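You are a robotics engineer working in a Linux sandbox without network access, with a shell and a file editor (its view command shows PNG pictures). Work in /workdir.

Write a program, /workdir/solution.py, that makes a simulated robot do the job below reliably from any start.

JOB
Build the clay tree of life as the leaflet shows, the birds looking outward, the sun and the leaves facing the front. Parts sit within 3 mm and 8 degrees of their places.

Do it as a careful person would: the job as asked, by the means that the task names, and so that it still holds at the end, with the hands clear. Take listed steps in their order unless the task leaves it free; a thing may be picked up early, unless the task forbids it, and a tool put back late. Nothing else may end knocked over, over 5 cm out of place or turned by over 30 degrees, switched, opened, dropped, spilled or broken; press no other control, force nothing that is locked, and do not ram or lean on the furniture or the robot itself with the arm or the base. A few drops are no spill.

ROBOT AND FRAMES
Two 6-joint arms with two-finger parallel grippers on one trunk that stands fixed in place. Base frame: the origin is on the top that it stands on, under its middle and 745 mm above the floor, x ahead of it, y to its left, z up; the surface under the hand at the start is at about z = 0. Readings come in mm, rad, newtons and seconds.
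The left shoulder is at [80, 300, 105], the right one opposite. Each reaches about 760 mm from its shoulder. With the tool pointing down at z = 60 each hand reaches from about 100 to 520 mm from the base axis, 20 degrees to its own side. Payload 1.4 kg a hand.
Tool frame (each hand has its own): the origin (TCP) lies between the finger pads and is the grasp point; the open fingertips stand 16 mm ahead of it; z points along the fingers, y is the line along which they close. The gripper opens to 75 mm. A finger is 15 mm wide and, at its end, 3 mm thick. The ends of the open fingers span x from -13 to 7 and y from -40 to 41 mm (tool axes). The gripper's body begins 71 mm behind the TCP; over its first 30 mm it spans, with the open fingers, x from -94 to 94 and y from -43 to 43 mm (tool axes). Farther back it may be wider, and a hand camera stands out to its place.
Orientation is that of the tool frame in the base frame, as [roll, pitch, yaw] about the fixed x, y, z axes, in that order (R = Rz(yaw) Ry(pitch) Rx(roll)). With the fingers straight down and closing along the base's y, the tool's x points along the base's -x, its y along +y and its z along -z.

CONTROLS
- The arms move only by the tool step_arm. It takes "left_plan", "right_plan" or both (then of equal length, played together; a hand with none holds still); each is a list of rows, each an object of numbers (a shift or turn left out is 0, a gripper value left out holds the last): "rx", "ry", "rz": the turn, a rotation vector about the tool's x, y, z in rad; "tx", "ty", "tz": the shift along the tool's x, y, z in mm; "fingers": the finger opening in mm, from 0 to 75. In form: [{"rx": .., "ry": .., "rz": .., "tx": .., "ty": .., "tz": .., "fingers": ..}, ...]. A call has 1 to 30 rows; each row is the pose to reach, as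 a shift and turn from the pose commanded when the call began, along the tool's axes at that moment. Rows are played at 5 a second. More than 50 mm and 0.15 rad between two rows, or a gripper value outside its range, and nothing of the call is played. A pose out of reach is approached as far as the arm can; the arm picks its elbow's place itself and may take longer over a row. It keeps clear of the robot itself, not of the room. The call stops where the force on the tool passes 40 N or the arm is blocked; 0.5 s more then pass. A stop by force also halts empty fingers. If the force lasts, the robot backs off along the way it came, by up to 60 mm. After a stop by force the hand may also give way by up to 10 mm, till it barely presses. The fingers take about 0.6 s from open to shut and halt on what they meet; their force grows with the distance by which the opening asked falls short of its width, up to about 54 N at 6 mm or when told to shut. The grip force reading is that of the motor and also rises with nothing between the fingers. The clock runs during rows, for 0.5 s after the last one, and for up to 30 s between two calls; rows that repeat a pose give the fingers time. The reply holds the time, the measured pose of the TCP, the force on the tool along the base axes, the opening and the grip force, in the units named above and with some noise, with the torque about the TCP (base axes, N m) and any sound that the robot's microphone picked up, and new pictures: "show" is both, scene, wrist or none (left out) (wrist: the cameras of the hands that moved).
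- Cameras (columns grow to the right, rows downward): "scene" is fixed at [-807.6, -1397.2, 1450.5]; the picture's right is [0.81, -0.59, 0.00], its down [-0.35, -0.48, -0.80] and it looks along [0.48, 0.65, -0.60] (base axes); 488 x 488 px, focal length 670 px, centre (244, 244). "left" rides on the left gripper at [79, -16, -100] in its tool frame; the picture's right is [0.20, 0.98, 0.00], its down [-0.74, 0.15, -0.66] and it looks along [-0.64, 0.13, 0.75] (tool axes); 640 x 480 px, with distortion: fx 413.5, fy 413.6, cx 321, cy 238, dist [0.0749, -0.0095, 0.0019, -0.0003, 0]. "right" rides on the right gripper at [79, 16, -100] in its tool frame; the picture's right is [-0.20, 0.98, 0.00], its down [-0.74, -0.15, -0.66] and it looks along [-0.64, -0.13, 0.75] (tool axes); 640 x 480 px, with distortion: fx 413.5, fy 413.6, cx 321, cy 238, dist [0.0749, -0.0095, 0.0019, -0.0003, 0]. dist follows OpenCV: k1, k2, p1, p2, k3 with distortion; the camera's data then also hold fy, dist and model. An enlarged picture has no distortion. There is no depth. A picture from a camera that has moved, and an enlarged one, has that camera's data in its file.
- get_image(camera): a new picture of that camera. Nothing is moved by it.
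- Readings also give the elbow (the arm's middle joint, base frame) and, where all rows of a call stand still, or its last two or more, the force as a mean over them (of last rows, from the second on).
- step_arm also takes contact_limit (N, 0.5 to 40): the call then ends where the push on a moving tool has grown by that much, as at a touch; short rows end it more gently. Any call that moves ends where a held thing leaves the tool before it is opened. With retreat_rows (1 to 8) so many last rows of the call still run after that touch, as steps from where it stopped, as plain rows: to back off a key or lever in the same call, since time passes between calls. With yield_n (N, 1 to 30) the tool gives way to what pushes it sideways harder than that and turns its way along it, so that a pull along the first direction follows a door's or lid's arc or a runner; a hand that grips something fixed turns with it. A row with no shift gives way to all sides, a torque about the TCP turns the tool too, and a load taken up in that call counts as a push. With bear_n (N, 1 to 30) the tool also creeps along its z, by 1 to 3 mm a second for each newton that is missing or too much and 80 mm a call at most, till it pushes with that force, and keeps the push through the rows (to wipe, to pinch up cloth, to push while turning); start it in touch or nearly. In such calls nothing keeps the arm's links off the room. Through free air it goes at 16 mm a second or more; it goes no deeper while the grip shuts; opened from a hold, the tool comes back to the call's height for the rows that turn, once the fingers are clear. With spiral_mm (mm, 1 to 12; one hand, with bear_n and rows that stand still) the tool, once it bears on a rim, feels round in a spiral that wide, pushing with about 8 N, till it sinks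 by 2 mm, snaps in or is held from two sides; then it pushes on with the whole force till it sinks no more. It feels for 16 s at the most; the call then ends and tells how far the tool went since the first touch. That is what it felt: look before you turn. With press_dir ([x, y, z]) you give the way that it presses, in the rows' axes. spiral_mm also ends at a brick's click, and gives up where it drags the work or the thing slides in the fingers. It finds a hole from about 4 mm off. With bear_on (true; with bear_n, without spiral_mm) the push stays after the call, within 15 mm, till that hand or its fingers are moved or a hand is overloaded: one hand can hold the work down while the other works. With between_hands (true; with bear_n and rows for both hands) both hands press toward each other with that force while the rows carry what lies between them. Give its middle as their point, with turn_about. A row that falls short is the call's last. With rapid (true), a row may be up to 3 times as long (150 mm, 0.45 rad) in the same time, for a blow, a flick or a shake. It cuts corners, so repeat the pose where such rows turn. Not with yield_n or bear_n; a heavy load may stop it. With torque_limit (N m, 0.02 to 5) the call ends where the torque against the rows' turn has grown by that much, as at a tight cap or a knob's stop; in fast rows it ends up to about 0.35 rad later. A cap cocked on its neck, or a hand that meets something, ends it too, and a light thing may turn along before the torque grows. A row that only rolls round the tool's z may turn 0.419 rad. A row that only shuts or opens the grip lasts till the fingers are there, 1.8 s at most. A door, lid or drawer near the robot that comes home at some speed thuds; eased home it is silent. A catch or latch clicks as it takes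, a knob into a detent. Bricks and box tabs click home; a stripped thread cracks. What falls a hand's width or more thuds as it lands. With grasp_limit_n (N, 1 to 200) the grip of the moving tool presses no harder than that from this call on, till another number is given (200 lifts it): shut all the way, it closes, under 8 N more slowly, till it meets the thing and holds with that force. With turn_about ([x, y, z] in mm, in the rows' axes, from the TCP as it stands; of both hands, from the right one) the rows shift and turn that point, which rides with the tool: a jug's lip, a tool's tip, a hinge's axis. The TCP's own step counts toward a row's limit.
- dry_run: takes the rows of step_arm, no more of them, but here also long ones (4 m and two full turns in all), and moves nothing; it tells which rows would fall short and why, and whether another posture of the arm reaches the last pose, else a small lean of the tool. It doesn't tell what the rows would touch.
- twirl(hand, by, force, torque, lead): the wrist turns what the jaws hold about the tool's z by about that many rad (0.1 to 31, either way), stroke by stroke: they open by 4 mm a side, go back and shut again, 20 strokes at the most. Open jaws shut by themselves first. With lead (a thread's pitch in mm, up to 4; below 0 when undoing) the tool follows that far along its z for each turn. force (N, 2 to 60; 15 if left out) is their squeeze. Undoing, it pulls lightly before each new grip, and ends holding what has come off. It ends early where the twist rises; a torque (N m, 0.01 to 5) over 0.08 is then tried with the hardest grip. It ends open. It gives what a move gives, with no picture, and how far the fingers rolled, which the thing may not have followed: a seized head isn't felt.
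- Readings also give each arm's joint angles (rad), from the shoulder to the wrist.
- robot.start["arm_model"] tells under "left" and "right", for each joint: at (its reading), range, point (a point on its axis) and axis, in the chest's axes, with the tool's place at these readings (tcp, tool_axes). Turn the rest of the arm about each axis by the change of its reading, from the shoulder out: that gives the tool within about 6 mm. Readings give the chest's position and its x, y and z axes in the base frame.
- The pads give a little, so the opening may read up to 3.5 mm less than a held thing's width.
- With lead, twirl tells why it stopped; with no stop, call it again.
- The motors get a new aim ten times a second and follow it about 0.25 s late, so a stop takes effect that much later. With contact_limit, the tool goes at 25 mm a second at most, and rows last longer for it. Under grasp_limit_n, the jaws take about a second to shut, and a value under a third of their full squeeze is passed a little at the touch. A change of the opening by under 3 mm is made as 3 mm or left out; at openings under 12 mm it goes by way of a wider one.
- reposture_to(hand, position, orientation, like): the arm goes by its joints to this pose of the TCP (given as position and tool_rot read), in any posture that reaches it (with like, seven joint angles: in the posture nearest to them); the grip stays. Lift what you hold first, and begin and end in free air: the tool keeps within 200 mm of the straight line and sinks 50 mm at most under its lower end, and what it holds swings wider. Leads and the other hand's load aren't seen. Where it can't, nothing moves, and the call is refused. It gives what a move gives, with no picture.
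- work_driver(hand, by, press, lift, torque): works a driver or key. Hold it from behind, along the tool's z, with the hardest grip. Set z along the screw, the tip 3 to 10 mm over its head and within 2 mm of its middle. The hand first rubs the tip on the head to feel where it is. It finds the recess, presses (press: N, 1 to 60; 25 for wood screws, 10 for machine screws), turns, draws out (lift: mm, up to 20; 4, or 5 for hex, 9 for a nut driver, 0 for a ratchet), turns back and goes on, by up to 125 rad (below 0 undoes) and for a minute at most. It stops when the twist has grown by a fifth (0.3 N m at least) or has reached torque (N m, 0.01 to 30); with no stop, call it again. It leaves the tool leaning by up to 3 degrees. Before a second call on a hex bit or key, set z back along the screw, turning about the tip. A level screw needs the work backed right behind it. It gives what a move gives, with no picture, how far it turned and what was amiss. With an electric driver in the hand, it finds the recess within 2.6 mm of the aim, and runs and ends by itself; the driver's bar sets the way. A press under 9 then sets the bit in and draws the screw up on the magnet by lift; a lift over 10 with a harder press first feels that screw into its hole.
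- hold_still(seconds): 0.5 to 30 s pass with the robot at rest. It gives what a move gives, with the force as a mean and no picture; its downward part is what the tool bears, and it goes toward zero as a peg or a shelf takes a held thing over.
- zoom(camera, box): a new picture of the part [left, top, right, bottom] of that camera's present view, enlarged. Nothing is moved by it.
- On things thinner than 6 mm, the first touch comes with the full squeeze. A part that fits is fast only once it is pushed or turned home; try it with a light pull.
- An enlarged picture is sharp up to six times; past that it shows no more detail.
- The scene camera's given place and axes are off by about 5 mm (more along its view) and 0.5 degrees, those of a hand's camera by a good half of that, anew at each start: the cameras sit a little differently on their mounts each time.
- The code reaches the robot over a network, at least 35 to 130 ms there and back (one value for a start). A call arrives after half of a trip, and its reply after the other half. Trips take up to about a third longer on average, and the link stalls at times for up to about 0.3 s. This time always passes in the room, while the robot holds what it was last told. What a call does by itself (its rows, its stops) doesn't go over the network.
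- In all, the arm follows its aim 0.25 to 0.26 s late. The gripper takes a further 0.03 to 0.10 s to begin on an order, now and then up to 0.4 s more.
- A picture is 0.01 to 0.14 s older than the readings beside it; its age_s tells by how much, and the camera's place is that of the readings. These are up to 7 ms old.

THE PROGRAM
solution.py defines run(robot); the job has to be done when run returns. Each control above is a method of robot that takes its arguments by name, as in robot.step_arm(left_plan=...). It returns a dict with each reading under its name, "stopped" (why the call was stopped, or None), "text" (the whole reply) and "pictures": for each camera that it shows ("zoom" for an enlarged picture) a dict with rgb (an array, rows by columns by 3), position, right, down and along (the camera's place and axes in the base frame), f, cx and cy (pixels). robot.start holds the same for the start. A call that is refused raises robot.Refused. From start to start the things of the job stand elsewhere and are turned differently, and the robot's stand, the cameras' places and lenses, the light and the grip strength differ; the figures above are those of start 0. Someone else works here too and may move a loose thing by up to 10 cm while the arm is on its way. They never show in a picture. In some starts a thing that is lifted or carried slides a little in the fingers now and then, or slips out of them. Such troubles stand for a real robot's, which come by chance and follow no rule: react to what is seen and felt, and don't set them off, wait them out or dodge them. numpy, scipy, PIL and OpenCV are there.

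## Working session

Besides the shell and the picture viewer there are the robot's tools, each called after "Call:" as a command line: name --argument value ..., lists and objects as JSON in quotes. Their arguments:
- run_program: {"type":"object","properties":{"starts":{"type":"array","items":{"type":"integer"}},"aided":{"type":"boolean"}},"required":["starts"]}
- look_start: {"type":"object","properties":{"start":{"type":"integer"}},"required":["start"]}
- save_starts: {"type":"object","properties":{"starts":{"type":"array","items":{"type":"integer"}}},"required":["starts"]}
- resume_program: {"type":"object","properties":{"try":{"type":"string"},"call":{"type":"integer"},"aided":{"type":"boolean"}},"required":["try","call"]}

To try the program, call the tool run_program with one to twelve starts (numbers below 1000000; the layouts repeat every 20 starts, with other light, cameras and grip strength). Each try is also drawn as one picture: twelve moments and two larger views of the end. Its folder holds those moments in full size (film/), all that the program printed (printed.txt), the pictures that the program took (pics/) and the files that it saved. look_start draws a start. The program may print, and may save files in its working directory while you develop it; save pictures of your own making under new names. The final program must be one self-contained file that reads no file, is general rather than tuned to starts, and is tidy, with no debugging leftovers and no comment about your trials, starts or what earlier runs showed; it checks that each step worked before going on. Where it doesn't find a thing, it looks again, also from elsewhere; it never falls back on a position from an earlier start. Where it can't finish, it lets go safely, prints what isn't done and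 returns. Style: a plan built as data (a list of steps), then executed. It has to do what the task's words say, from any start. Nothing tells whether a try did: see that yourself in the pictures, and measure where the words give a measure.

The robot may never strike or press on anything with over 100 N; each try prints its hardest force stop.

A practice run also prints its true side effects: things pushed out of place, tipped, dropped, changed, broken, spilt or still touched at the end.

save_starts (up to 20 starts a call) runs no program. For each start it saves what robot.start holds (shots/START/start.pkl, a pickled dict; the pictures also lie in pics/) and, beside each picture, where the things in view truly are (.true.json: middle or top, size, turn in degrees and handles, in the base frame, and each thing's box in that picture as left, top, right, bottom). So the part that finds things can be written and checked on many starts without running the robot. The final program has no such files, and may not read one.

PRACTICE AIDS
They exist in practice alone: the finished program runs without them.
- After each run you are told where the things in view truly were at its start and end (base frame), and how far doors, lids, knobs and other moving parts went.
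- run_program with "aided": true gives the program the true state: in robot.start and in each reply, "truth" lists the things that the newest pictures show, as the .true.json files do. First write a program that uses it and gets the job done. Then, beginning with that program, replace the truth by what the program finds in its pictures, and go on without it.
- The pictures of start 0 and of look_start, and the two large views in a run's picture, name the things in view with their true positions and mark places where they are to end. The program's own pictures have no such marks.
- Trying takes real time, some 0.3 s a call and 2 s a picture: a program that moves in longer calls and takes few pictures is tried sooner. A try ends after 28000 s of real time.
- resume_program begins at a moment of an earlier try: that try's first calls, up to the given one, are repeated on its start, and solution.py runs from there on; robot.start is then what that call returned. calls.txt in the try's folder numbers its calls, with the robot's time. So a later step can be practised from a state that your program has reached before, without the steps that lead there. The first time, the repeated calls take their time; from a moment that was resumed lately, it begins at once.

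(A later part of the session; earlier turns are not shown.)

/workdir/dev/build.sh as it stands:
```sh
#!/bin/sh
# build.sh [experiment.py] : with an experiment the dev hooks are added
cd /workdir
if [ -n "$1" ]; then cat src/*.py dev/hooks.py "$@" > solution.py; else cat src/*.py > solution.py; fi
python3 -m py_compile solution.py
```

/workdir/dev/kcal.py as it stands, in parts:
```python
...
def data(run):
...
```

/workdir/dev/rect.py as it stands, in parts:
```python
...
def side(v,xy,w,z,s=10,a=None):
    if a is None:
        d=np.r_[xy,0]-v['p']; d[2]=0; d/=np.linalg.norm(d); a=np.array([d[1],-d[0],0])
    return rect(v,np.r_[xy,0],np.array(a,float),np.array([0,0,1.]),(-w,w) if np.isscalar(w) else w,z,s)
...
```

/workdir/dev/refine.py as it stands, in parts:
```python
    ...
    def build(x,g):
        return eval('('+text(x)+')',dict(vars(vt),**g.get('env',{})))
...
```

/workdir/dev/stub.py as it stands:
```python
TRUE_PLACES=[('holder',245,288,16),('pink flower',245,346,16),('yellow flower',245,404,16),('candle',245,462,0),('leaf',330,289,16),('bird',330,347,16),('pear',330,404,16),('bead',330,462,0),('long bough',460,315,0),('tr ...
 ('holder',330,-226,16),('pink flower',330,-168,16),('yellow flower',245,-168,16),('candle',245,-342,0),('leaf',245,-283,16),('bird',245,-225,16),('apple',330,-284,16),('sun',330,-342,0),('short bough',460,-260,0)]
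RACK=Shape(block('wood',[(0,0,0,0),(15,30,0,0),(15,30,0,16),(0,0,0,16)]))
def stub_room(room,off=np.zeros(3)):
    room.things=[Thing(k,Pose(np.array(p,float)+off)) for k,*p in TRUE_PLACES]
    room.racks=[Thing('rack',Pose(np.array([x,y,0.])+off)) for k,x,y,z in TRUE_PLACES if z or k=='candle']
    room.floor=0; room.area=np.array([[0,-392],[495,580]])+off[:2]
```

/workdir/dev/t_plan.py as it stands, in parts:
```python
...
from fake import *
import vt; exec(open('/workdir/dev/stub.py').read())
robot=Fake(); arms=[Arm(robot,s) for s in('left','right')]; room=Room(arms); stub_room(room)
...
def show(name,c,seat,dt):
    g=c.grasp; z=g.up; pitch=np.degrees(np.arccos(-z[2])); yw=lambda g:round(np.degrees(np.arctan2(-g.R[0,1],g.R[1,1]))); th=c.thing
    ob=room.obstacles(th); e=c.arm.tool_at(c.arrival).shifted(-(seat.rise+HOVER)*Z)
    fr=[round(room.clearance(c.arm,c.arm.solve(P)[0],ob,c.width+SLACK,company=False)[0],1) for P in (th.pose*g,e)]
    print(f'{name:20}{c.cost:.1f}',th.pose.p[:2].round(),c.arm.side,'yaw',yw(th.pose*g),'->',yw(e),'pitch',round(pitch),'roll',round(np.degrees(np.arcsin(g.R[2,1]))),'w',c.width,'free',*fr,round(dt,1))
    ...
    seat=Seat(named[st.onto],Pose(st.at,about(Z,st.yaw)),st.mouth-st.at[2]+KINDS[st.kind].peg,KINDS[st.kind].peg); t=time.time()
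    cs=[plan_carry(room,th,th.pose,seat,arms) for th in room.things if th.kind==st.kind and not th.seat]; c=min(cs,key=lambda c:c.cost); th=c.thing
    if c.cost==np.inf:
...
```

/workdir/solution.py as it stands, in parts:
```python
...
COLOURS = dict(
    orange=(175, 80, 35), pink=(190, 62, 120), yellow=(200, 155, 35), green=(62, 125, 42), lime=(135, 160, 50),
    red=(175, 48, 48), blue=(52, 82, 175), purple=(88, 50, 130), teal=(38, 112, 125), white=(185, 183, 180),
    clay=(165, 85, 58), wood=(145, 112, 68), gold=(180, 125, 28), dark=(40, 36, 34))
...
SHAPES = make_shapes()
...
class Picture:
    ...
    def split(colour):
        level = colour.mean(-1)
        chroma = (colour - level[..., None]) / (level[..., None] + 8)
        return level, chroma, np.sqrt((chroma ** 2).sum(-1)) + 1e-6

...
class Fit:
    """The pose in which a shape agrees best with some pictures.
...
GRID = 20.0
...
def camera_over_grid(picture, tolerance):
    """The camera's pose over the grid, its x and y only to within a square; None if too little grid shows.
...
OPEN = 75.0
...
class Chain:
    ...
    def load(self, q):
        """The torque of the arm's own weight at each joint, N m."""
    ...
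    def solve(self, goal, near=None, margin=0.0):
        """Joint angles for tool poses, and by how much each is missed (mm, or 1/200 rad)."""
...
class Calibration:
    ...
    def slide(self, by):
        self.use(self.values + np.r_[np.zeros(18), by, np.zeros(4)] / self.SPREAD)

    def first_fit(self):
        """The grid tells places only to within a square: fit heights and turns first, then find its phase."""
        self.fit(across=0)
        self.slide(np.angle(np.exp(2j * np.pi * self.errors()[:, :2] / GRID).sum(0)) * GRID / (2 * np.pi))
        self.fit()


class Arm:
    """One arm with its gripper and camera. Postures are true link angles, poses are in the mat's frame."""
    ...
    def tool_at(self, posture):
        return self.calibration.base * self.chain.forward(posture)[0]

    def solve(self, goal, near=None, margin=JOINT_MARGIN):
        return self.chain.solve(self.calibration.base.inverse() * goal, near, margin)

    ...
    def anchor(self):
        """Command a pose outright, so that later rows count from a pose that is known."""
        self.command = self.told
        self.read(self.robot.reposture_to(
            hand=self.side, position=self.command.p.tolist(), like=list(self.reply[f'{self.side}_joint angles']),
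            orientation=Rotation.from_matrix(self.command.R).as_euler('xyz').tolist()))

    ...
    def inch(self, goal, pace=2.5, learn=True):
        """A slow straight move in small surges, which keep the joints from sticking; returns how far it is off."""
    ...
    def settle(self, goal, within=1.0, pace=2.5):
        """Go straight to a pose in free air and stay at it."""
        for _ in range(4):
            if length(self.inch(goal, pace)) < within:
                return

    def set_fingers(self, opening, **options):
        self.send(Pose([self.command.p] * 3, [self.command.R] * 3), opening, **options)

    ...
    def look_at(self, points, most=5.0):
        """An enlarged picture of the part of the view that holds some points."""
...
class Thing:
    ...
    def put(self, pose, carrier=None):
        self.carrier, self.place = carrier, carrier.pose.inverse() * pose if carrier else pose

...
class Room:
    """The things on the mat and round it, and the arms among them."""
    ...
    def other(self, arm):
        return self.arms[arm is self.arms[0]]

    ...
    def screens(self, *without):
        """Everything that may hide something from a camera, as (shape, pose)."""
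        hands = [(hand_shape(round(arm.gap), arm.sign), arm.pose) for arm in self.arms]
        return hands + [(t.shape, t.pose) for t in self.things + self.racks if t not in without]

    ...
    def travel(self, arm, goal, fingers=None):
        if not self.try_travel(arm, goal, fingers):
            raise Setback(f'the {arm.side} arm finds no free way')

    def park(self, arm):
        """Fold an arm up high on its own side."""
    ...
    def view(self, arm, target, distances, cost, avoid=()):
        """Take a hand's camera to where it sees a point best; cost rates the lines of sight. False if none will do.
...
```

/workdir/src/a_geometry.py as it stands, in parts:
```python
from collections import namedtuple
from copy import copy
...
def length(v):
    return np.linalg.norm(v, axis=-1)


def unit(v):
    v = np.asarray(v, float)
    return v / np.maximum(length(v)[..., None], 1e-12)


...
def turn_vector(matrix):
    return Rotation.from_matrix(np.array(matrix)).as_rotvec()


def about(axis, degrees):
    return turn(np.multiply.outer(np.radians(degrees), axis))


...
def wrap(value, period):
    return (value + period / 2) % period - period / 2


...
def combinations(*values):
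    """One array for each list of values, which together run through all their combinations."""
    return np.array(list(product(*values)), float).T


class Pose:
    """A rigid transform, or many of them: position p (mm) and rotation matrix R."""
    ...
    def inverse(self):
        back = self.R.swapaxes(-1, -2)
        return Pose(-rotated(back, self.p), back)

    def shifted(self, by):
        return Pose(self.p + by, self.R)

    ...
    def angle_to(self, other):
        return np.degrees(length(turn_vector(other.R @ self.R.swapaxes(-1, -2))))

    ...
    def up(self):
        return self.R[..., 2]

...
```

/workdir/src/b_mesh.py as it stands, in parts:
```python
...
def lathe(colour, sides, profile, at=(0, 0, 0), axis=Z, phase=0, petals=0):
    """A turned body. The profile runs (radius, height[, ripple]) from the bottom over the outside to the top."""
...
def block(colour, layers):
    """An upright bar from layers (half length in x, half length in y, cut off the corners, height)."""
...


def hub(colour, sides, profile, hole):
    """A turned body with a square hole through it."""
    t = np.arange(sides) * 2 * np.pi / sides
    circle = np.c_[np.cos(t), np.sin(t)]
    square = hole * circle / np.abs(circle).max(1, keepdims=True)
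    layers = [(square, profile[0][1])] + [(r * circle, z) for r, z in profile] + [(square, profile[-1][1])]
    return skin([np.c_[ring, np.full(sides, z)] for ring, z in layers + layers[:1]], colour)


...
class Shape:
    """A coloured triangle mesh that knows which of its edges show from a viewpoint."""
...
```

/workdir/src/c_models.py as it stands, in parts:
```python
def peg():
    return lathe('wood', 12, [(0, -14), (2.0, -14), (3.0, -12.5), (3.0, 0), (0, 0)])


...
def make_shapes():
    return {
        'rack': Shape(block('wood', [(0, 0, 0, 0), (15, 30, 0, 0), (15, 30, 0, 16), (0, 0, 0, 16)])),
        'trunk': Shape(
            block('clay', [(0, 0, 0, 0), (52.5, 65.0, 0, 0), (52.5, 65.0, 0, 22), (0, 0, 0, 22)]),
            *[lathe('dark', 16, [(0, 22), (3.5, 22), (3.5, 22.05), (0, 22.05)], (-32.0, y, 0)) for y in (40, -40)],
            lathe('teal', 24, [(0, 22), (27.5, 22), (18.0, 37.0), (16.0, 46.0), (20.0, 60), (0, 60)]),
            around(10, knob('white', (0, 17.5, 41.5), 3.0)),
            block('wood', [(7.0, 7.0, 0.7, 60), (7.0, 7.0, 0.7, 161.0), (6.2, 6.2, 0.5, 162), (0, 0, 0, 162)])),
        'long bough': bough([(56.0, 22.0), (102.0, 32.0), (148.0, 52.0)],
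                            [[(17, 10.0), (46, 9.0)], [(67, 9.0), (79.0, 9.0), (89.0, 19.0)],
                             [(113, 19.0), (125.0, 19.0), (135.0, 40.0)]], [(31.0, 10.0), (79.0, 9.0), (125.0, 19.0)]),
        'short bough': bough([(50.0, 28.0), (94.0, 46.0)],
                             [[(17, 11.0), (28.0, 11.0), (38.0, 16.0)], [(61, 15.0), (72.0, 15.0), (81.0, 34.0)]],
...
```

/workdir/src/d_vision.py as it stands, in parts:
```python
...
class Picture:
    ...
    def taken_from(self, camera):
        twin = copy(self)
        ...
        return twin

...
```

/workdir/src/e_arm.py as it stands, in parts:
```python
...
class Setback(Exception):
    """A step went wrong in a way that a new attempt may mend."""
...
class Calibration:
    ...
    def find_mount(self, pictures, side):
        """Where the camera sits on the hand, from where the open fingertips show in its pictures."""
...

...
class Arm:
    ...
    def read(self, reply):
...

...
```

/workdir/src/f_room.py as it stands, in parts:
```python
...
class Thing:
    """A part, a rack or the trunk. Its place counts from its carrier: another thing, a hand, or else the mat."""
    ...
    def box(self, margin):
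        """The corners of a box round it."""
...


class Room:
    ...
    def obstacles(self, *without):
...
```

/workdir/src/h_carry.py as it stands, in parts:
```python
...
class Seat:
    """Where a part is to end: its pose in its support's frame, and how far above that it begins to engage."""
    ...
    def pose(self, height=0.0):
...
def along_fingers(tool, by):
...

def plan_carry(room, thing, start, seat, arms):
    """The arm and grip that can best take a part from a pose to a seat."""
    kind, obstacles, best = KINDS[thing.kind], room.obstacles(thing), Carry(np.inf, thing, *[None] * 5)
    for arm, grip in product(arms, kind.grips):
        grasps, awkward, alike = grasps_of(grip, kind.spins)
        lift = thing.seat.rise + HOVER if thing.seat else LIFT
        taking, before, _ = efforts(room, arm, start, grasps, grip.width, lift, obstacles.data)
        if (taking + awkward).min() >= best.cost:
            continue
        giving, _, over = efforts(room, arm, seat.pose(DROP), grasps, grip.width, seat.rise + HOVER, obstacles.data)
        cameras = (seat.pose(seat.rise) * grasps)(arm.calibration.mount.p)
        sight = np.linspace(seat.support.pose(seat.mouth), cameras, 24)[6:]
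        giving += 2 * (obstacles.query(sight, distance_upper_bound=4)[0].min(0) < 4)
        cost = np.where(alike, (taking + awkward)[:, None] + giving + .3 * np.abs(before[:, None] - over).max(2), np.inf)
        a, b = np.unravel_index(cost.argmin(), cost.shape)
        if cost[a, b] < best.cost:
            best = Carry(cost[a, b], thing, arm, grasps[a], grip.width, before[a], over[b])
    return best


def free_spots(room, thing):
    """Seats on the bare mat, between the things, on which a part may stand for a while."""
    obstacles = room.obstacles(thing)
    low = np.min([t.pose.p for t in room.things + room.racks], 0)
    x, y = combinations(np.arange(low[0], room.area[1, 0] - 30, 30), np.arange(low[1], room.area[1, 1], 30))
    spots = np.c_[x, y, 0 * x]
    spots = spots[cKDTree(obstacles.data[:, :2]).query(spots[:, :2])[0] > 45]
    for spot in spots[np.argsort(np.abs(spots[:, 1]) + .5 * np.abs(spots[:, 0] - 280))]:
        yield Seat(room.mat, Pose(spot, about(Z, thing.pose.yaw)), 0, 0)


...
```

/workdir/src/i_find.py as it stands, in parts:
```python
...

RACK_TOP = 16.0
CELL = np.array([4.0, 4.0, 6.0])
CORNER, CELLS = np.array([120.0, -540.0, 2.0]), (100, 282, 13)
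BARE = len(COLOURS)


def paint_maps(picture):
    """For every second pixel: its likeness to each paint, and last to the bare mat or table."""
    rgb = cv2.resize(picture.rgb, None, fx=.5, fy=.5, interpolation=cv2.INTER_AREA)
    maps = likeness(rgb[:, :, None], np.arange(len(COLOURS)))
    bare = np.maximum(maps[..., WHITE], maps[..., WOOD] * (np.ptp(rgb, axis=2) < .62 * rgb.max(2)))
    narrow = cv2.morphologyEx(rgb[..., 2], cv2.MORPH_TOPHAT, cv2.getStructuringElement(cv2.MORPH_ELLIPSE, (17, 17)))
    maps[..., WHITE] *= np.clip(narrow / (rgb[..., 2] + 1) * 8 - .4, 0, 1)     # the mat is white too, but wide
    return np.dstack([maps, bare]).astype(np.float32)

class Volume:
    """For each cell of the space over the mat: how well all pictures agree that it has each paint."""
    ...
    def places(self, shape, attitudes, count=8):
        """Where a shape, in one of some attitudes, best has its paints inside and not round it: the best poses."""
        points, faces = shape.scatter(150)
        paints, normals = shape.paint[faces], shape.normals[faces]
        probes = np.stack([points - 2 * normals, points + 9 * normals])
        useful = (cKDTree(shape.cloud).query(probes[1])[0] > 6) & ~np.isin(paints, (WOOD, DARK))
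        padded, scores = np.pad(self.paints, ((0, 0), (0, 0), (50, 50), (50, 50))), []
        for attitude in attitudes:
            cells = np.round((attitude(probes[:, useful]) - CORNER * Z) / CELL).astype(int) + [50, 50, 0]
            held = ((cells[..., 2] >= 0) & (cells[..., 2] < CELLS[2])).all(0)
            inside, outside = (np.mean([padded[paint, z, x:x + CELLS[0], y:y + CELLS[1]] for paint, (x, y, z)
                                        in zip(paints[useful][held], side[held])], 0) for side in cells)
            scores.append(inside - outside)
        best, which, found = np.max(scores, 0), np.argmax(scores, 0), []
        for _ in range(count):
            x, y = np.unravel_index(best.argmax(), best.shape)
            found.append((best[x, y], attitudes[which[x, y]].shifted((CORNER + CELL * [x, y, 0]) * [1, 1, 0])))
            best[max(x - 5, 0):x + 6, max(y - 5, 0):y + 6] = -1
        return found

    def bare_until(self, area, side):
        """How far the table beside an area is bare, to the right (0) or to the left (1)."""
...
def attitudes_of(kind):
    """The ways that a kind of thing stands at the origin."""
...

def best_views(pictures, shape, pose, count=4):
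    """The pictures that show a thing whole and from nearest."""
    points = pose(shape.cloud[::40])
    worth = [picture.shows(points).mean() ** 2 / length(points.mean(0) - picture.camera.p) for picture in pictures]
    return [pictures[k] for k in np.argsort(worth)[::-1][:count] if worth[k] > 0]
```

```bash
cd /workdir && python3 - <<'E'
s=open('src/h_carry.py').read()
a=s.index('def free_spots')
s=s[:a]+'''def stops_for(room, thing):
    """Seats on which a part may stand for a while: empty holes of the racks, or else the bare mat."""
    kind, footprints = KINDS[thing.kind], cKDTree(room.obstacles(thing, *room.racks).data[:, :2])
    if kind.peg:
        places = [(rack, RACK_TOP * Z) for rack in room.racks
                  if rack.kind == 'peg rack' and footprints.query(rack.pose.p[:2])[0] > 30]
    else:
        footprints = cKDTree(room.obstacles(thing).data[:, :2])
        spots = combinations(*(np.arange(low + 30, high - 30, 30) for low, high in zip(footprints.mins, footprints.maxes)), [0]).T
        places = [(room.mat, spot) for spot in spots if footprints.query(spot[:2])[0] > 45]
    places.sort(key=lambda place: length(place[0].pose(place[1]) - 280 * X))
    for (support, at), yaw in product(places, (0, 180)[:3 - min(len(kind.spins), 2)]):
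        yield Seat(support, Pose(at, about(Z, yaw - support.pose.yaw)), kind.peg, kind.peg)


def plan_detour(room, thing, seat):
    """A place to set a part down, from which another grip or the other arm can take it on, and the carry there."""
    options = []
    for stop in islice(stops_for(room, thing), 40):
        onward = plan_carry(room, thing, stop.pose(), seat)
        carry = plan_carry(room, thing, thing.pose, stop) if onward.cost < np.inf else onward
        if carry.cost < np.inf:
            options.append((carry.cost + onward.cost, stop, carry))
        if len(options) == 5:
            break
    if not options:
        raise Setback(f'no grip brings the {thing.kind} to its place')
    return min(options, key=lambda option: option[0])[1:]


'''
s=s.replace("def plan_carry(room, thing, start, seat, arms):","def plan_carry(room, thing, start, seat):").replace("product(arms, kind.grips)","product(room.arms, kind.grips)")
s=s.replace("        a, b = np.unravel_index(cost.argmin(), cost.shape)\n","        cost += length(seat.pose().p - start.p) / 120\n        a, b = np.unravel_index(cost.argmin(), cost.shape)\n")
open('src/h_carry.py','w').write(s)
s=open('src/c_models.py').read()
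s=s.replace("""        'rack': Shape(block('wood', [(0, 0, 0, 0), (15, 30, 0, 0), (15, 30, 0, 16), (0, 0, 0, 16)])),
""","""        'peg rack': rack(3.5),
        'candle rack': rack(8),
""")
s=s.replace("def peg():","""RACK_TOP = 16


def hole(radius, at):
    return lathe('dark', 16, [(0, 0), (radius, 0), (radius, .05), (0, .05)], at)


def rack(radius):
    \"\"\"The piece of a rack that belongs to one of its holes.\"\"\"
    return Shape(block('wood', [(0, 0, 0, 0), (15, 30, 0, 0), (15, 30, 0, RACK_TOP), (0, 0, 0, RACK_TOP)]),
                 hole(radius, RACK_TOP * Z))


def peg():""")
s=s.replace("*[lathe('dark', 16, [(0, 22), (3.5, 22), (3.5, 22.05), (0, 22.05)], (-32.0, y, 0)) for y in (40, -40)],","hole(3.5, (-32.0, 40.0, 22)), hole(3.5, (-32.0, -40.0, 22)),")
s=s.replace("def hub(colour, sides, profile, hole)","def hub(colour, sides, profile, half)")
open('src/c_models.py','w').write(s)
s=open('src/i_find.py').read()
s=s.replace("RACK_TOP = 16.0\n","")
open('src/i_find.py','w').write(s)
s=open('dev/stub.py').read()
s=s.replace("Thing('rack',","Thing('peg rack' if z else 'candle rack',")
open('dev/stub.py','w').write(s)
s=open('dev/t_plan.py').read()
s=s.replace("seat,arms)","seat)")
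open('dev/t_plan.py','w').write(s)
E
python3 dev/t_plan.py
```

```text
pear                4.5 [330. 404.] left yaw 90 -> 75 pitch 0 roll 0 w 24 free 7.2 6.5 2.0
apple               6.6 [ 330. -284.] right yaw -75 -> 45 pitch 35 roll 0 w 25.5 free 5.8 4.9 1.5
long bough          6.1 [460. 315.] left yaw -75 -> -75 pitch 45 roll 0 w 37 free 6.1 3.7 1.2
left leaf           4.5 [330. 289.] left yaw -90 -> -90 pitch 35 roll 0 w 9 free 8.5 12.0 0.6
right leaf          5.8 [ 245. -283.] right yaw -90 -> 90 pitch 20 roll 0 w 9 free 10.0 8.1 0.5
left pink flower    1.9 [245. 346.] left yaw -75 -> -75 pitch 20 roll 0 w 33 free 9.7 14.8 4.3
right pink flower   1.7 [ 330. -168.] right yaw 90 -> 90 pitch 20 roll 0 w 33 free 10.9 14.8 2.8
left holder         1.4 [245. 288.] left yaw -75 -> -45 pitch 20 roll 0 w 24.5 free 12.8 16.5 6.0
right holder        1.8 [ 330. -226.] right yaw 60 -> 60 pitch 20 roll 0 w 24.5 free 12.6 16.6 3.8
bead                5.0 [330. 462.] left yaw 105 -> 0 pitch 35 roll 0 w 41 free 5.4 9.3 1.0
short bough         6.8 [ 460. -260.] right yaw -75 -> 105 pitch 40 roll 0 w 37 free 6.1 13.0 0.8
 detour             3.7 [ 330. -342.] right yaw 90 -> 90 pitch 0 roll 0 w 12 free 20.0 27.1 8.6
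sun                 3.1 [240. -42.] right yaw 90 -> 90 pitch 40 roll 0 w 12 free 14.0 16.7 9.1
left yellow flower  4.4 [ 245. -168.] left yaw -90 -> -75 pitch 35 roll 0 w 33 free 11.1 15.0 2.9
right yellow flower 5.6 [245. 404.] left yaw 90 -> -75 pitch 25 roll 0 w 33 free 10.9 10.6 1.3
 detour             2.5 [330. 347.] left yaw -90 -> 90 pitch 15 roll 0 w 22 free 6.2 7.3 11.2
left bird           5.2 [245. 288.] right yaw 86 -> 86 pitch 45 roll -4 w 22 free 5.1 9.0 11.9
right bird          4.1 [ 245. -225.] left yaw -90 -> -90 pitch 35 roll 0 w 22 free 6.3 10.1 0.9
left candle         4.2 [245. 462.] left yaw 0 -> -60 pitch 45 roll 0 w 14 free 16.7 13.0 3.2
right candle        4.3 [ 245. -342.] right yaw -75 -> 90 pitch 40 roll 0 w 14 free 14.7 21.1 1.5
```

```bash
cd /workdir && cat >> src/i_find.py <<'E'


def fit_in(pictures, kind, pose, doubt=5.0):
    """The fit of a thing in the pictures that show it best."""
    shape, lean = SHAPES[kind], 1 if pose.tilt < 5 else 10
    spread = doubt, doubt, lean, lean, lean, 10 if len(KINDS[kind].spins) < 3 else lean
    return Fit(best_views(pictures, shape, pose), shape, pose, spread, search=1.6 * doubt)


def overlaps(thing, others):
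    return any(cKDTree(other.cloud).query(thing.cloud[::10])[0].mean() < 7 for other in others
               if length(other.pose.p - thing.pose.p) < 200)


def find_trunk(pictures, volume):
    """The trunk, turned so that its two holes are in front; None if it doesn't show."""
    shape = SHAPES['trunk']
    best = max((fit_in(pictures, 'trunk', pose) for pose in volume.places(shape, attitudes_of('trunk'), 2)),
               key=lambda fit: fit.score)
    if best.score < FOUND:
        return None

    def holes(pose):
        views = best_views(pictures, shape, pose, 6)
        return sum(Fit(views, shape, pose, (1, 1, .3, .1, .1, .1), search=0, focus=(np.array(step.at), 6)).score
                   for step in PLAN[:2])

    return max((best.pose * Pose(R=about(Z, yaw)) for yaw in (0, 180)), key=holes)


def find_parts(pictures, volume, wanted, known):
    """Things of the wanted kinds (kind: how many) that are none of the known ones."""
    found = []
    for kind, count in wanted.items():
        fits = []
        for pose in volume.places(SHAPES[kind], attitudes_of(kind), 30 if kind == 'candle' else 6) if count else ():
            if sum(fit.score > CERTAIN for fit in fits) < count and not overlaps(Thing(kind, pose), known + found):
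                fits.append(fit_in(pictures, kind, pose))
        for fit in sorted(fits, key=lambda fit: -fit.score):
            thing = Thing(kind, fit.pose)
            if fit.score > FOUND and sum(t.kind == kind for t in found) < count and not overlaps(thing, known + found):
                found.append(thing)
    return found


def racks_under(things):
    """The racks' pieces under the parts that stand in them, each in line with the next."""
    racked = [t for t in things if t.pose.tilt < 20 and (KINDS[t.kind].peg or t.kind == 'candle')]
    racks = []
    for thing in racked:
        line = min((t.pose.p - thing.pose.p for t in racked if t is not thing), key=length, default=Y)
        racks.append(Thing('peg rack' if KINDS[thing.kind].peg else 'candle rack',
                           Pose(thing.pose.p * [1, 1, 0], about(Z, np.degrees(np.arctan2(-line[0], line[1]))))))
    return racks


class Survey:
    """Pictures of the whole mat from both hands, which also serve to calibrate the arms."""

    SPOTS = combinations(range(205, 500, 30), range(-500, 520, 40), (0, 60)).T

    def __init__(self, room):
        self.room, self.shots = room, {arm: [] for arm in room.arms}
        self.need = {arm: np.where(self.SPOTS[:, 1] * arm.sign > -110, 1, .2) for arm in room.arms}

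    def take(self, count):
        room, low = self.room, self.room.floor
        for arm in room.arms:
            room.park(arm)
        room.floor = max([175] + [t.cloud[:, 2].max() for t in room.things if t.carrier not in room.arms])
        try:
            for arm in [arm for arm in room.arms if not arm.held]:
                self.tour(arm, count)
                room.park(arm)
        finally:
            room.floor = low

    def tour(self, arm, count):
        calibration, new = arm.calibration, not arm.calibration.samples
        for picture in self.room.tour(arm, self.SPOTS, self.need[arm], count):
            seen = camera_over_grid(picture, .1 if new else .03)
            self.shots[arm].append((picture, arm.motors, arm.play, seen))
            if seen:
                calibration.samples.append((arm.motors, arm.play, seen.p, seen.R))
        if len(calibration.samples) < 5:
            calibration.samples.clear()
            raise Setback(f"the {arm.side} camera saw too little of the mat's grid")
        if new:
            calibration.find_mount([shot[0] for shot in self.shots[arm][:5]], arm.sign)
            calibration.first_fit()
        calibration.fit()

    def pictures(self, *arms):
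        """The pictures, each at its camera's place as the grid shows it, or else as the arm tells it."""
        placed = []
        for arm in arms or self.room.arms:
            for picture, motors, play, seen in self.shots[arm]:
                camera = arm.calibration.camera(motors, play)
                shift = np.r_[wrap((seen.p - camera.p)[:2], GRID), seen.p[2] - camera.p[2]] if seen else np.inf * Z
                trusted = length(shift) < 4 and camera.angle_to(seen) < .8
                picture.camera = Pose(camera.p + shift, seen.R) if trusted else camera
                picture.hands = [(hand_shape(OPEN, arm.sign), arm.calibration.mount.inverse())]
                placed.append(picture)
        return placed

    def match_frames(self):
        """Each arm knows the grid only to within whole squares: make both see the trunk in one place."""
        left, right = (find_trunk(views, Volume(views)) for views in map(self.pictures, self.room.arms))
        if left and right:
            self.room.arms[1].calibration.slide(np.round((left.p - right.p)[:2] / GRID) * GRID)
        return bool(left and right)


E
python3 - <<'E'
s=open('/workdir/src/i_find.py').read()
s=s.replace("BARE = len(COLOURS)\n","BARE = len(COLOURS)\nFOUND, CERTAIN = .36, .55      # scores of a fit\n")
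s=s.replace("found.append((best[x, y], attitudes[which[x, y]].shifted((CORNER + CELL * [x, y, 0]) * [1, 1, 0])))","found.append(attitudes[which[x, y]].shifted((CORNER + CELL * [x, y, 0]) * [1, 1, 0]))")
s=s.replace("def best_views(pictures, shape, pose, count=4):","def best_views(pictures, shape, pose, count=5):")
s=s.replace("    return [pictures[k] for k in np.argsort(worth)[::-1][:count] if worth[k] > 0]","    return [pictures[k] for k in np.argsort(worth)[::-1][:count] if worth[k] > .3 * max(worth)]")
s=s.replace("if seen else np.inf * Z","if seen else np.full(3, np.inf)")
open('/workdir/src/i_find.py','w').write(s)
E
cat > src/j_work.py <<'E'
# --------------------------------------------------------------------------- taking and seating a part

GRIP_FORCE = 20.0     # N
SEEN = .25            # the least score of a fit in a close look
CUBE = combinations(*[(-1, 1)] * 3).T


class Lost(Setback):
    """A thing is not where it was thought to be."""


def close_look(room, arm, thing, spread, search=8.0):
    """The fit of a thing in an enlarged picture from one hand."""
    return Fit([arm.look_at(thing.box(search + 4))], thing.shape, thing.pose, spread, room.screens(thing, arm), search)


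def take(room, carry):
    """Grip a part and lift it clear."""
    arm, thing = carry.arm, carry.thing
    room.travel(arm, carry.start, min(carry.width + SLACK, OPEN))
    seen = close_look(room, arm, thing, (3, 3, .8, 1.5, 1.5, 4))
    if seen.score < SEEN:
        raise Lost(f'the {thing.kind} is not where it was')
    thing.put(seen.pose, thing.carrier)
    arm.settle(along_fingers(thing.pose * carry.grasp, -22), 3)
    arm.settle(thing.pose * carry.grasp, 1.3)
    arm.set_fingers(0, grasp_limit_n=GRIP_FORCE)
    if not -6 < arm.gap - carry.width < 4:
        raise Lost(f'the fingers did not close on the {thing.kind}')
    rise = (thing.seat.rise + HOVER if thing.seat else LIFT) * (thing.pose.up if thing.pose.tilt < 20 else Z)
    thing.put(thing.pose, arm)
    arm.held, thing.seat = thing, None
    arm.inch(arm.pose.shifted(rise), 2, learn=False)
    seen = close_look(room, arm, thing, (2, 2, 2, 3, 3, 3), 5)
    if seen.score < SEEN:
        raise Lost(f'the {thing.kind} is not in the hand')
    thing.put(seen.pose, arm)


class Placing:
    """Brings the part in a hand onto a seat, while the other hand's camera watches from the side."""

    def __init__(self, room, carry, seat):
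        self.room, self.carry, self.seat = room, carry, seat
        self.arm, self.watcher, self.thing = carry.arm, room.other(carry.arm), carry.thing
        self.offset = np.zeros(3)     # from where the arm takes itself to be, to where it is seen beside the seat

    @property
    def mouth(self):
        return self.seat.support.pose(self.seat.mouth)

    @property
    def standing(self):
        """The part's pose in the seat's frame."""
        return self.seat.pose().inverse() * self.thing.pose.shifted(self.offset)

    def aim(self, height):
        """The tool's pose that has the part at a height over the seat."""
        spins, spin = np.array(KINDS[self.thing.kind].spins), self.standing.yaw
        if len(spins) < 3:
            spin = spins[np.abs(wrap(spins - spin, 360)).argmin()]
        return (self.seat.pose(height) * Pose(R=about(Z, spin)) * self.thing.place.inverse()).shifted(-self.offset)

    def arrive(self):
        room, arm, arrival = self.room, self.arm, self.carry.arrival
        room.travel(arm, arrival)
        own = unit((self.mouth - arm.tool_at(arrival)(arm.calibration.mount.p)) * [1, 1, 0])

        def cost(sight):
            slope = np.degrees(np.arcsin(-unit(sight)[:, 2]))
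            return 4 * np.abs(unit(sight * [1, 1, 0]) @ own) ** 2 + np.abs(slope - 22) / 15 + length(sight) / 200

        low = arm.solve(self.aim(0), arrival)[0]
        stations = [arrival, low, arm.solve(along_fingers(self.aim(0), -BACK_OFF), low)[0]]
        if not room.view(self.watcher, self.mouth, (220, 280, 350, 430), cost, stations):
            raise Setback('the other hand finds no place to watch from')
        if np.abs(arm.posture - arrival).max() > .1:
            room.travel(arm, arrival)

    def sight(self, doubt=4.0):
        """Measure the part against its seat in a picture from each hand."""
        room, thing, support, pictures, shifts = self.room, self.thing, self.seat.support, [], []
        foot = thing.pose.p + self.offset
        framed = np.r_[self.mouth + 24 * CUBE, foot + 12 * Z + 24 * CUBE]
        for arm in (self.arm, self.watcher):
            picture = arm.look_at(framed)
            seen = Fit([picture], support.shape, support.pose, (4, 4, 4, .4, .4, .4), room.screens(support, arm),
                       2 * doubt, (self.seat.mouth, 45))
            if seen.score < SEEN:
                raise Lost(f'the {support.kind} is not where it was')
            shifts.append(self.mouth - seen.pose(self.seat.mouth))
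            pictures.append(picture.taken_from(picture.camera.shifted(shifts[-1])))
        self.offset = shifts[0]
        tool = self.arm.pose.shifted(self.offset)
        hand = hand_shape(round(self.arm.gap), self.arm.sign), tool
        seen = Fit(pictures, thing.shape, tool * thing.place, (3, 3, 3, 3, 3, 3),
                   room.screens(thing, *room.arms) + [hand], doubt)
        if seen.score < SEEN:
            raise Lost(f'the {thing.kind} is not in the hand')
        thing.place = tool.inverse() * seen.pose

    def line_up(self):
        """Hold the part just over the mouth."""
        self.sight(5)
        for within in (.5, .5, .6, .7, .8, 1.0):
            self.arm.settle(self.aim(self.seat.rise + 3.5), .7)
            self.sight(2.5)
            if length(self.standing.p[:2]) < within and self.standing.tilt < 2:
                return

    def enter(self):
        for _ in range(4):
            self.line_up()
            self.arm.inch(self.aim(self.seat.rise - 7), .9, learn=False)
            self.sight(4)
            if self.standing.p[2] < self.seat.rise - 4 and length(self.standing.p[:2]) < 2:
                return
            self.arm.inch(self.aim(self.seat.rise + HOVER), learn=False)
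        raise Setback(f'the {self.thing.kind} does not go onto its seat')

    def let_go(self):
        arm, thing, seat = self.arm, self.thing, self.seat
        arm.inch(self.aim(DROP), 2, learn=False)
        spin = self.standing.yaw
        arm.set_fingers(min(self.carry.width + SLACK, OPEN))
        arm.held, thing.seat = None, seat
        thing.put(seat.pose() * Pose(R=about(Z, spin)), seat.support)
        arm.inch(along_fingers(arm.pose, -BACK_OFF), 3.5, learn=False)

    def run(self):
        self.arrive()
        if self.seat.rise:
            self.enter()
        self.let_go()


E
cat > src/k_job.py <<'E'
# --------------------------------------------------------------------------- the whole job

class Job:
    def __init__(self, robot):
        self.room = Room([Arm(robot, side) for side in ('left', 'right')])
        self.built = {}

    def survey(self):
        """Find the trunk and every part that is not on the tree."""
        room, survey = self.room, Survey(self.room)
        for count in (12, 5, 5):
            survey.take(count)
            if 'trunk' not in self.built and not survey.match_frames():
                continue
            pictures = survey.pictures()
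            volume = Volume(pictures)
            place = find_trunk(pictures, volume)
            if not place:
                continue
            trunk = self.built.setdefault('trunk', Thing('trunk', place))
            trunk.put(Pose(place.p * [1, 1, 0], about(Z, place.yaw)))
            known = list(self.built.values()) + [arm.held for arm in room.arms if arm.held]
            wanted = Counter(step.kind for step in PLAN) - Counter(thing.kind for thing in known)
            loose = find_parts(pictures, volume, wanted, known)
            room.things = known + loose
            if len(loose) == wanted.total():
                break
        if not room.racks and room.things:
            room.racks, room.floor = racks_under(room.things), 0
            cloud = room.obstacles().data[:-1, :2]
            room.area = np.array([cloud.min(0), cloud.max(0) + [15, 0]])
            room.area[:, 1] = [volume.bare_until(room.area, side) for side in (0, 1)]

    def seat_of(self, step):
        peg = KINDS[step.kind].peg
        return Seat(self.built[step.onto], Pose(step.at, about(Z, step.yaw)), step.mouth - step.at[2] + peg, peg)

    def carry_out(self, step):
        room, seat = self.room, self.seat_of(step)
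        loose = [t for t in room.things if t.kind == step.kind and t not in self.built.values()]
        if not loose:
            raise Lost(f'no {step.kind} is to be seen')
        carry = min((plan_carry(room, thing, thing.pose, seat) for thing in loose), key=lambda carry: carry.cost)
        if carry.cost == np.inf:
            stop, carry = plan_detour(room, min(loose, key=lambda t: length(t.pose.p - seat.pose().p)), seat)
            take(room, carry)
            Placing(room, carry, stop).run()
            carry = plan_carry(room, carry.thing, carry.thing.pose, seat)
        take(room, carry)
        Placing(room, carry, seat).run()
        self.built[step.name] = carry.thing


E
sed -i 's/from collections import namedtuple/from collections import Counter, namedtuple/' src/a_geometry.py
cat > dev/hooks.py <<'E'


# ======== dev hooks (never in the final program)
import pickle, time, traceback, io, glob, os
LOG=[]; CALLS=[0]; T0=time.time()
class Counting:
    def __init__(s,robot): s.r=robot; s.start=robot.start; s.Refused=robot.Refused
    def __getattr__(s,name):
        if name.startswith('__'): raise AttributeError(name)
        f=getattr(s.r,name)
        def call(**kw):
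            CALLS[0]+=1; r=f(**kw); s.clock=r.get('clock')
            extra=[l for l in r['text'].split('\n') if not l.startswith(('clock','left','right','chest','picture'))]
            if name not in('get_image','zoom') and extra: note('text',name,extra)
            return r
        return call
_txt=[]
def note(*a):
    f=lambda x: np.array2string(x,precision=1,suppress_small=True,max_line_width=200,separator=' ').replace('[ ','[').replace('  ',' ') if isinstance(x,np.ndarray) else f'{x:.2f}' if isinstance(x,(float,np.floating)) else str(x)
    _txt.append(f'[{CALLS[0]}] '+' '.join(map(f,a)))
def flush():
    open('log.txt','w').write('\n'.join(_txt)+'\n'); pickle.dump(LOG,open('log.pkl','wb'))
_placed=Arm.placed
def placed(self,data):
    p=_placed(self,data); p.call=CALLS[0]
    LOG.append(dict(t='pic',call=CALLS[0],side=self.side,data={k:v for k,v in data.items() if k!='rgb'},p=p.camera.p,R=p.camera.R,tp=self.pose.p,tR=self.pose.R,gap=self.gap,motors=self.motors,play=self.play,cmd=self.chain.solve(self.command,self.motors)[0]))
    return p
Arm.placed=placed
_name=lambda s:next((k for k,v in SHAPES.items() if v is s),None) or next((('hand',g,sd) for sd in(1,-1) for g in range(80) if (g,sd) in _hands and _hands[g,sd] is s),None)
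_hands={}; _hs=hand_shape
def hand_shape(g,sd): _hands[int(g),sd]=_hs(g,sd); return _hands[int(g),sd]
_pp=lambda P:(P.p,P.R)
_fit=Fit.__init__; QUIET=[False]
def fit_init(self,pictures,shape,guess,spread,others=(),search=4.0,focus=WHOLE):
    _fit(self,pictures,shape,guess,spread,others,search,focus)
    LOG.append(dict(t='fit',call=CALLS[0],kind=_name(shape),pics=[(getattr(p,'call',None),_pp(p.camera),[(_name(s),_pp(q)) for s,q in p.hands]) for p in pictures],guess=_pp(guess),pose=_pp(self.pose),spread=spread,search=search,focus=focus,score=self.score,scores=self.scores,others=[(_name(s),_pp(q)) for s,q in others],quiet=QUIET[0]))
    if not QUIET[0]: note(f' fit#{len(LOG)-1}',_name(shape),'/'.join(f'{s:.2f}' for s in self.scores),'d',self.pose(focus[0])-guess(focus[0]),np.degrees(turn_vector(self.pose.R@guess.R.T)))
Fit.__init__=fit_init
def after(cls,name,what):
    f=getattr(cls,name)
    def g(self,*a,**k):
        r=f(self,*a,**k); note(*what(self,r,*a,**k)); return r
    setattr(cls,name,g)
after(Arm,'inch',lambda s,r,g,*a,**k:('  inch',s.side,'off',r,'deg',float(s.pose.angle_to(g)),'F',np.array(s.reply[s.side+'_force'])))
after(Arm,'set_fingers',lambda s,r,o,**k:('  fingers',o,'gap',s.gap,'force',s.reply[s.side+'_grip_force']))
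after(Placing,'sight',lambda s,r,*a:(' SIGHT xy',s.standing.p[:2],'over',s.standing.p[2]-s.seat.rise,'lean',np.degrees(s.standing.up[:2]),'yaw',s.standing.yaw,'offset',s.offset,'gap',s.arm.gap))
after(Placing,'arrive',lambda s,r:(' watcher at',s.watcher.pose(s.watcher.calibration.mount.p)-s.mouth,'own',s.arm.pose(s.arm.calibration.mount.p)-s.mouth))
_take=take
def take(room,c):
    yw=lambda g:round(np.degrees(np.arctan2(-g.R[0,1],g.R[1,1]))); g=c.thing.pose*c.grasp
    note('TAKE',c.thing.kind,c.thing.pose.p,c.arm.side,'yaw',yw(g),'->',yw(c.arm.tool_at(c.arrival)),'pitch',round(np.degrees(np.arccos(-c.grasp.up[2]))),'cost',c.cost); _take(room,c)
_survey=Job.survey
def survey(self,*a,**k):
    QUIET[0]=True
    try: return _survey(self,*a,**k)
    finally:
        QUIET[0]=False
        for t in self.room.things:
            if t not in self.built.values() or t.kind=='trunk': note('  found',t.kind,t.pose.p,'yaw',t.pose.yaw,'tilt',t.pose.tilt)
        note('area',self.room.area)
Job.survey=survey
class _P(pickle.Pickler):
    def persistent_id(s,o):
        if isinstance(o,Counting): return 'robot'
        if isinstance(o,type) and globals().get(o.__name__) is o and o.__module__==Job.__module__: return o.__name__
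        if isinstance(o,np.ndarray) and o.ndim==3 and o.dtype==np.uint8: return 'rgb'
def save_state(job,name):
    with open(f'state_{name}.pkl','wb') as f: _P(f).dump((CALLS[0],job))
    note('STATE',name,'call',CALLS[0],'real',round(time.time()-T0)); flush()
def load_state(path,robot):
    u=pickle.Unpickler
    class U(u):
        def persistent_load(s,k): return robot if k=='robot' else np.zeros((480,640,3),np.uint8) if k=='rgb' else globals()[k]
    CALLS[0],job=U(open(path,'rb')).load(); return job
E
cat > dev/x_go.py <<'E'
def run(robot):
    robot=Counting(robot)
    try:
        if RESUME: job=load_state('/workdir/runs/'+RESUME,robot)
        else:
            job=Job(robot)
            for a in job.room.arms: a.anchor()
            job.survey(); save_state(job,'0')
        for n,step in enumerate(PLAN[:LAST]):
            if step.name not in job.built:
                note('STEP',step.name); job.carry_out(step); save_state(job,str(n+1))
    except Exception: note(traceback.format_exc()); print(traceback.format_exc()[-600:])
    flush()
E
cat > dev/go.sh <<'E'
#!/bin/sh
# go.sh LAST [RUN/state_N.pkl]
cd /workdir; echo "LAST=$1; RESUME='$2'" > /tmp/cfg.py; dev/build.sh /tmp/cfg.py ${X:-dev/x_go.py}
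E
chmod +x dev/go.sh; dev/go.sh 1; python3 -c "import sys; print(sys.version)"; python3 -m pyflakes solution.py 2>/dev/null | head
```

```text
3.13.15 (main, Aug  5 2026, 12:25:43) [GCC 15.3.0]
```

```bash
cd /workdir
cat > /tmp/c2.py <<'E'
import sys; sys.path.insert(0,'/workdir/dev')
from t_find import *
for run in('010_start5','010_start10'):
    P=load(run); pics=P['left']+P['right']; t=time.time(); V=Volume(pics); T=find_trunk(pics,V); print(T.p,T.yaw,time.time()-t)
    f=find_parts(pics,V,Counter(s.kind for s in PLAN),[Thing('trunk',T)]); print(len(f),[(t.kind,t.pose.p.round().astype(int).tolist(),round(t.pose.yaw)) for t in f],time.time()-t)
E
python3 /tmp/c2.py
```

```text
left fingers [ 0.13 -0.93  0.49] 0.82
right fingers [ 1.62 -0.43  1.01] 0.82
[330.47  95.53  -0.54] -0.04804634014575205 4.055689334869385
18 [('pear', [331, 404, 16], 0), ('apple', [330, -282, 18], 0), ('long bough', [462, 314, 0], 0), ('leaf', [244, -282, 17], 179), ('leaf', [331, 288, 16], 169), ('pink flower', [247, 349, 17], 0), ('pink flower', [331, -167, 19], 0), ('holder', [247, 288, 17], 0), ('holder', [330, -224, 18], 0), ('bead', [332, 461, 0], 0), ('short bough', [461, -259, 0], -180), ('sun', [330, -340, 0], 1), ('yellow flower', [246, -167, 18], 0), ('yellow flower', [247, 408, 16], 0), ('bird', [246, -224, 17], -1), ('bird', [332, 348, 16], 0), ('candle', [247, 462, 0], 0), ('candle', [246, -341, 1], 0)] 13.691128253936768
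left fingers [ 0.31  0.64 -2.83] 0.83
right fingers [-0.52  1.19  0.15] 0.82
[331.01  95.69   0.13] -0.07655288475486519 4.474441766738892
18 [('pear', [332, 404, 16], 0), ('apple', [331, -283, 17], 0), ('long bough', [462, 315, 0], 0), ('leaf', [332, 288, 16], 168), ('leaf', [246, -284, 15], 12), ('pink flower', [332, -168, 17], 0), ('pink flower', [246, 348, 17], 0), ('holder', [246, 288, 16], 0), ('holder', [330, -225, 17], 0), ('bead', [332, 462, 1], 0), ('short bough', [460, -258, 0], -180), ('sun', [330, -340, -1], 0), ('yellow flower', [246, -167, 17], 0), ('yellow flower', [247, 404, 18], 0), ('bird', [245, -225, 15], 0), ('bird', [332, 347, 17], 0), ('candle', [247, 460, 0], 0), ('candle', [245, -341, 1], 0)] 25.278485774993896
```

Call:
run_program --starts '[0]'

```text
start 0: the program ran to its end; ended at 351 s after 155 calls; force stops 0; side effects: none; picture: runs/012_start0/film.png
truly, at the start (base frame, mm): tree trunk middle [330.0, 95.0, 90.0], turned -90.0 degrees; long bough middle [460.0, 315.0, 35.0], turned -90.0 degrees; trunk bead middle [330.0, 462.0, 29.0], turned -90.0 degrees; short bough middle [460.0, -260.0, 32.0], turned -90.0 degrees; clay sun middle [330.0, -342.0, 47.0], turned -90.0 degrees; clay leaf middle [330.0, 289.0, 37.0], turned -90.0 degrees; pink clay flower middle [245.0, 346.0, 33.0], turned -90.0 degrees; candle holder middle [245.0, 288.0, 29.0], turned -90.0 degrees; yellow clay flower middle [245.0, 404.0, 33.0], turned -90.0 degrees; clay bird middle [330.0, 347.0, 37.0], turned -90.0 degrees; clay leaf middle [245.0, -283.0, 37.0], turned -90.0 degrees; pink clay flower middle [330.0, -168.0, 33.0], turned -90.0 degrees; candle holder middle [330.0, -226.0, 29.0], turned -90.0 degrees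; clay bird middle [245.0, -225.0, 37.0], turned -90.0 degrees; thin candle middle [245.0, -342.0, 47.0], turned -90.0 degrees; clay pear middle [330.0, 404.0, 33.0], turned -90.0 degrees
truly, at the end (base frame, mm): tree trunk middle [330.0, 95.0, 90.0], turned -90.0 degrees; long bough middle [460.0, 315.0, 35.0], turned -90.0 degrees; trunk bead middle [330.0, 462.0, 29.0], turned -90.0 degrees; short bough middle [460.0, -260.0, 32.0], turned -90.0 degrees; clay sun middle [330.0, -342.0, 47.0], turned -90.0 degrees; clay leaf middle [330.0, 289.0, 37.0], turned -90.0 degrees; pink clay flower middle [245.0, 346.0, 33.0], turned -90.0 degrees; candle holder middle [245.0, 288.0, 29.0], turned -90.0 degrees; yellow clay flower middle [245.0, 404.0, 33.0], turned -90.0 degrees; clay bird middle [330.0, 347.0, 37.0], turned -90.0 degrees; thin candle middle [245.0, 462.0, 47.0], turned -90.0 degrees; clay leaf middle [245.0, -283.0, 37.0], turned -90.0 degrees; pink clay flower middle [330.0, -168.0, 33.0], turned -90.0 degrees; candle holder middle [330.0, -226.0, 29.0], turned -90.0 degrees; yellow clay flower middle [245.0, -168.0, 33.0], turned -90.0 degrees; clay bird middle [245.0, -225.0, 37.0], turned -90.0 degrees
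```

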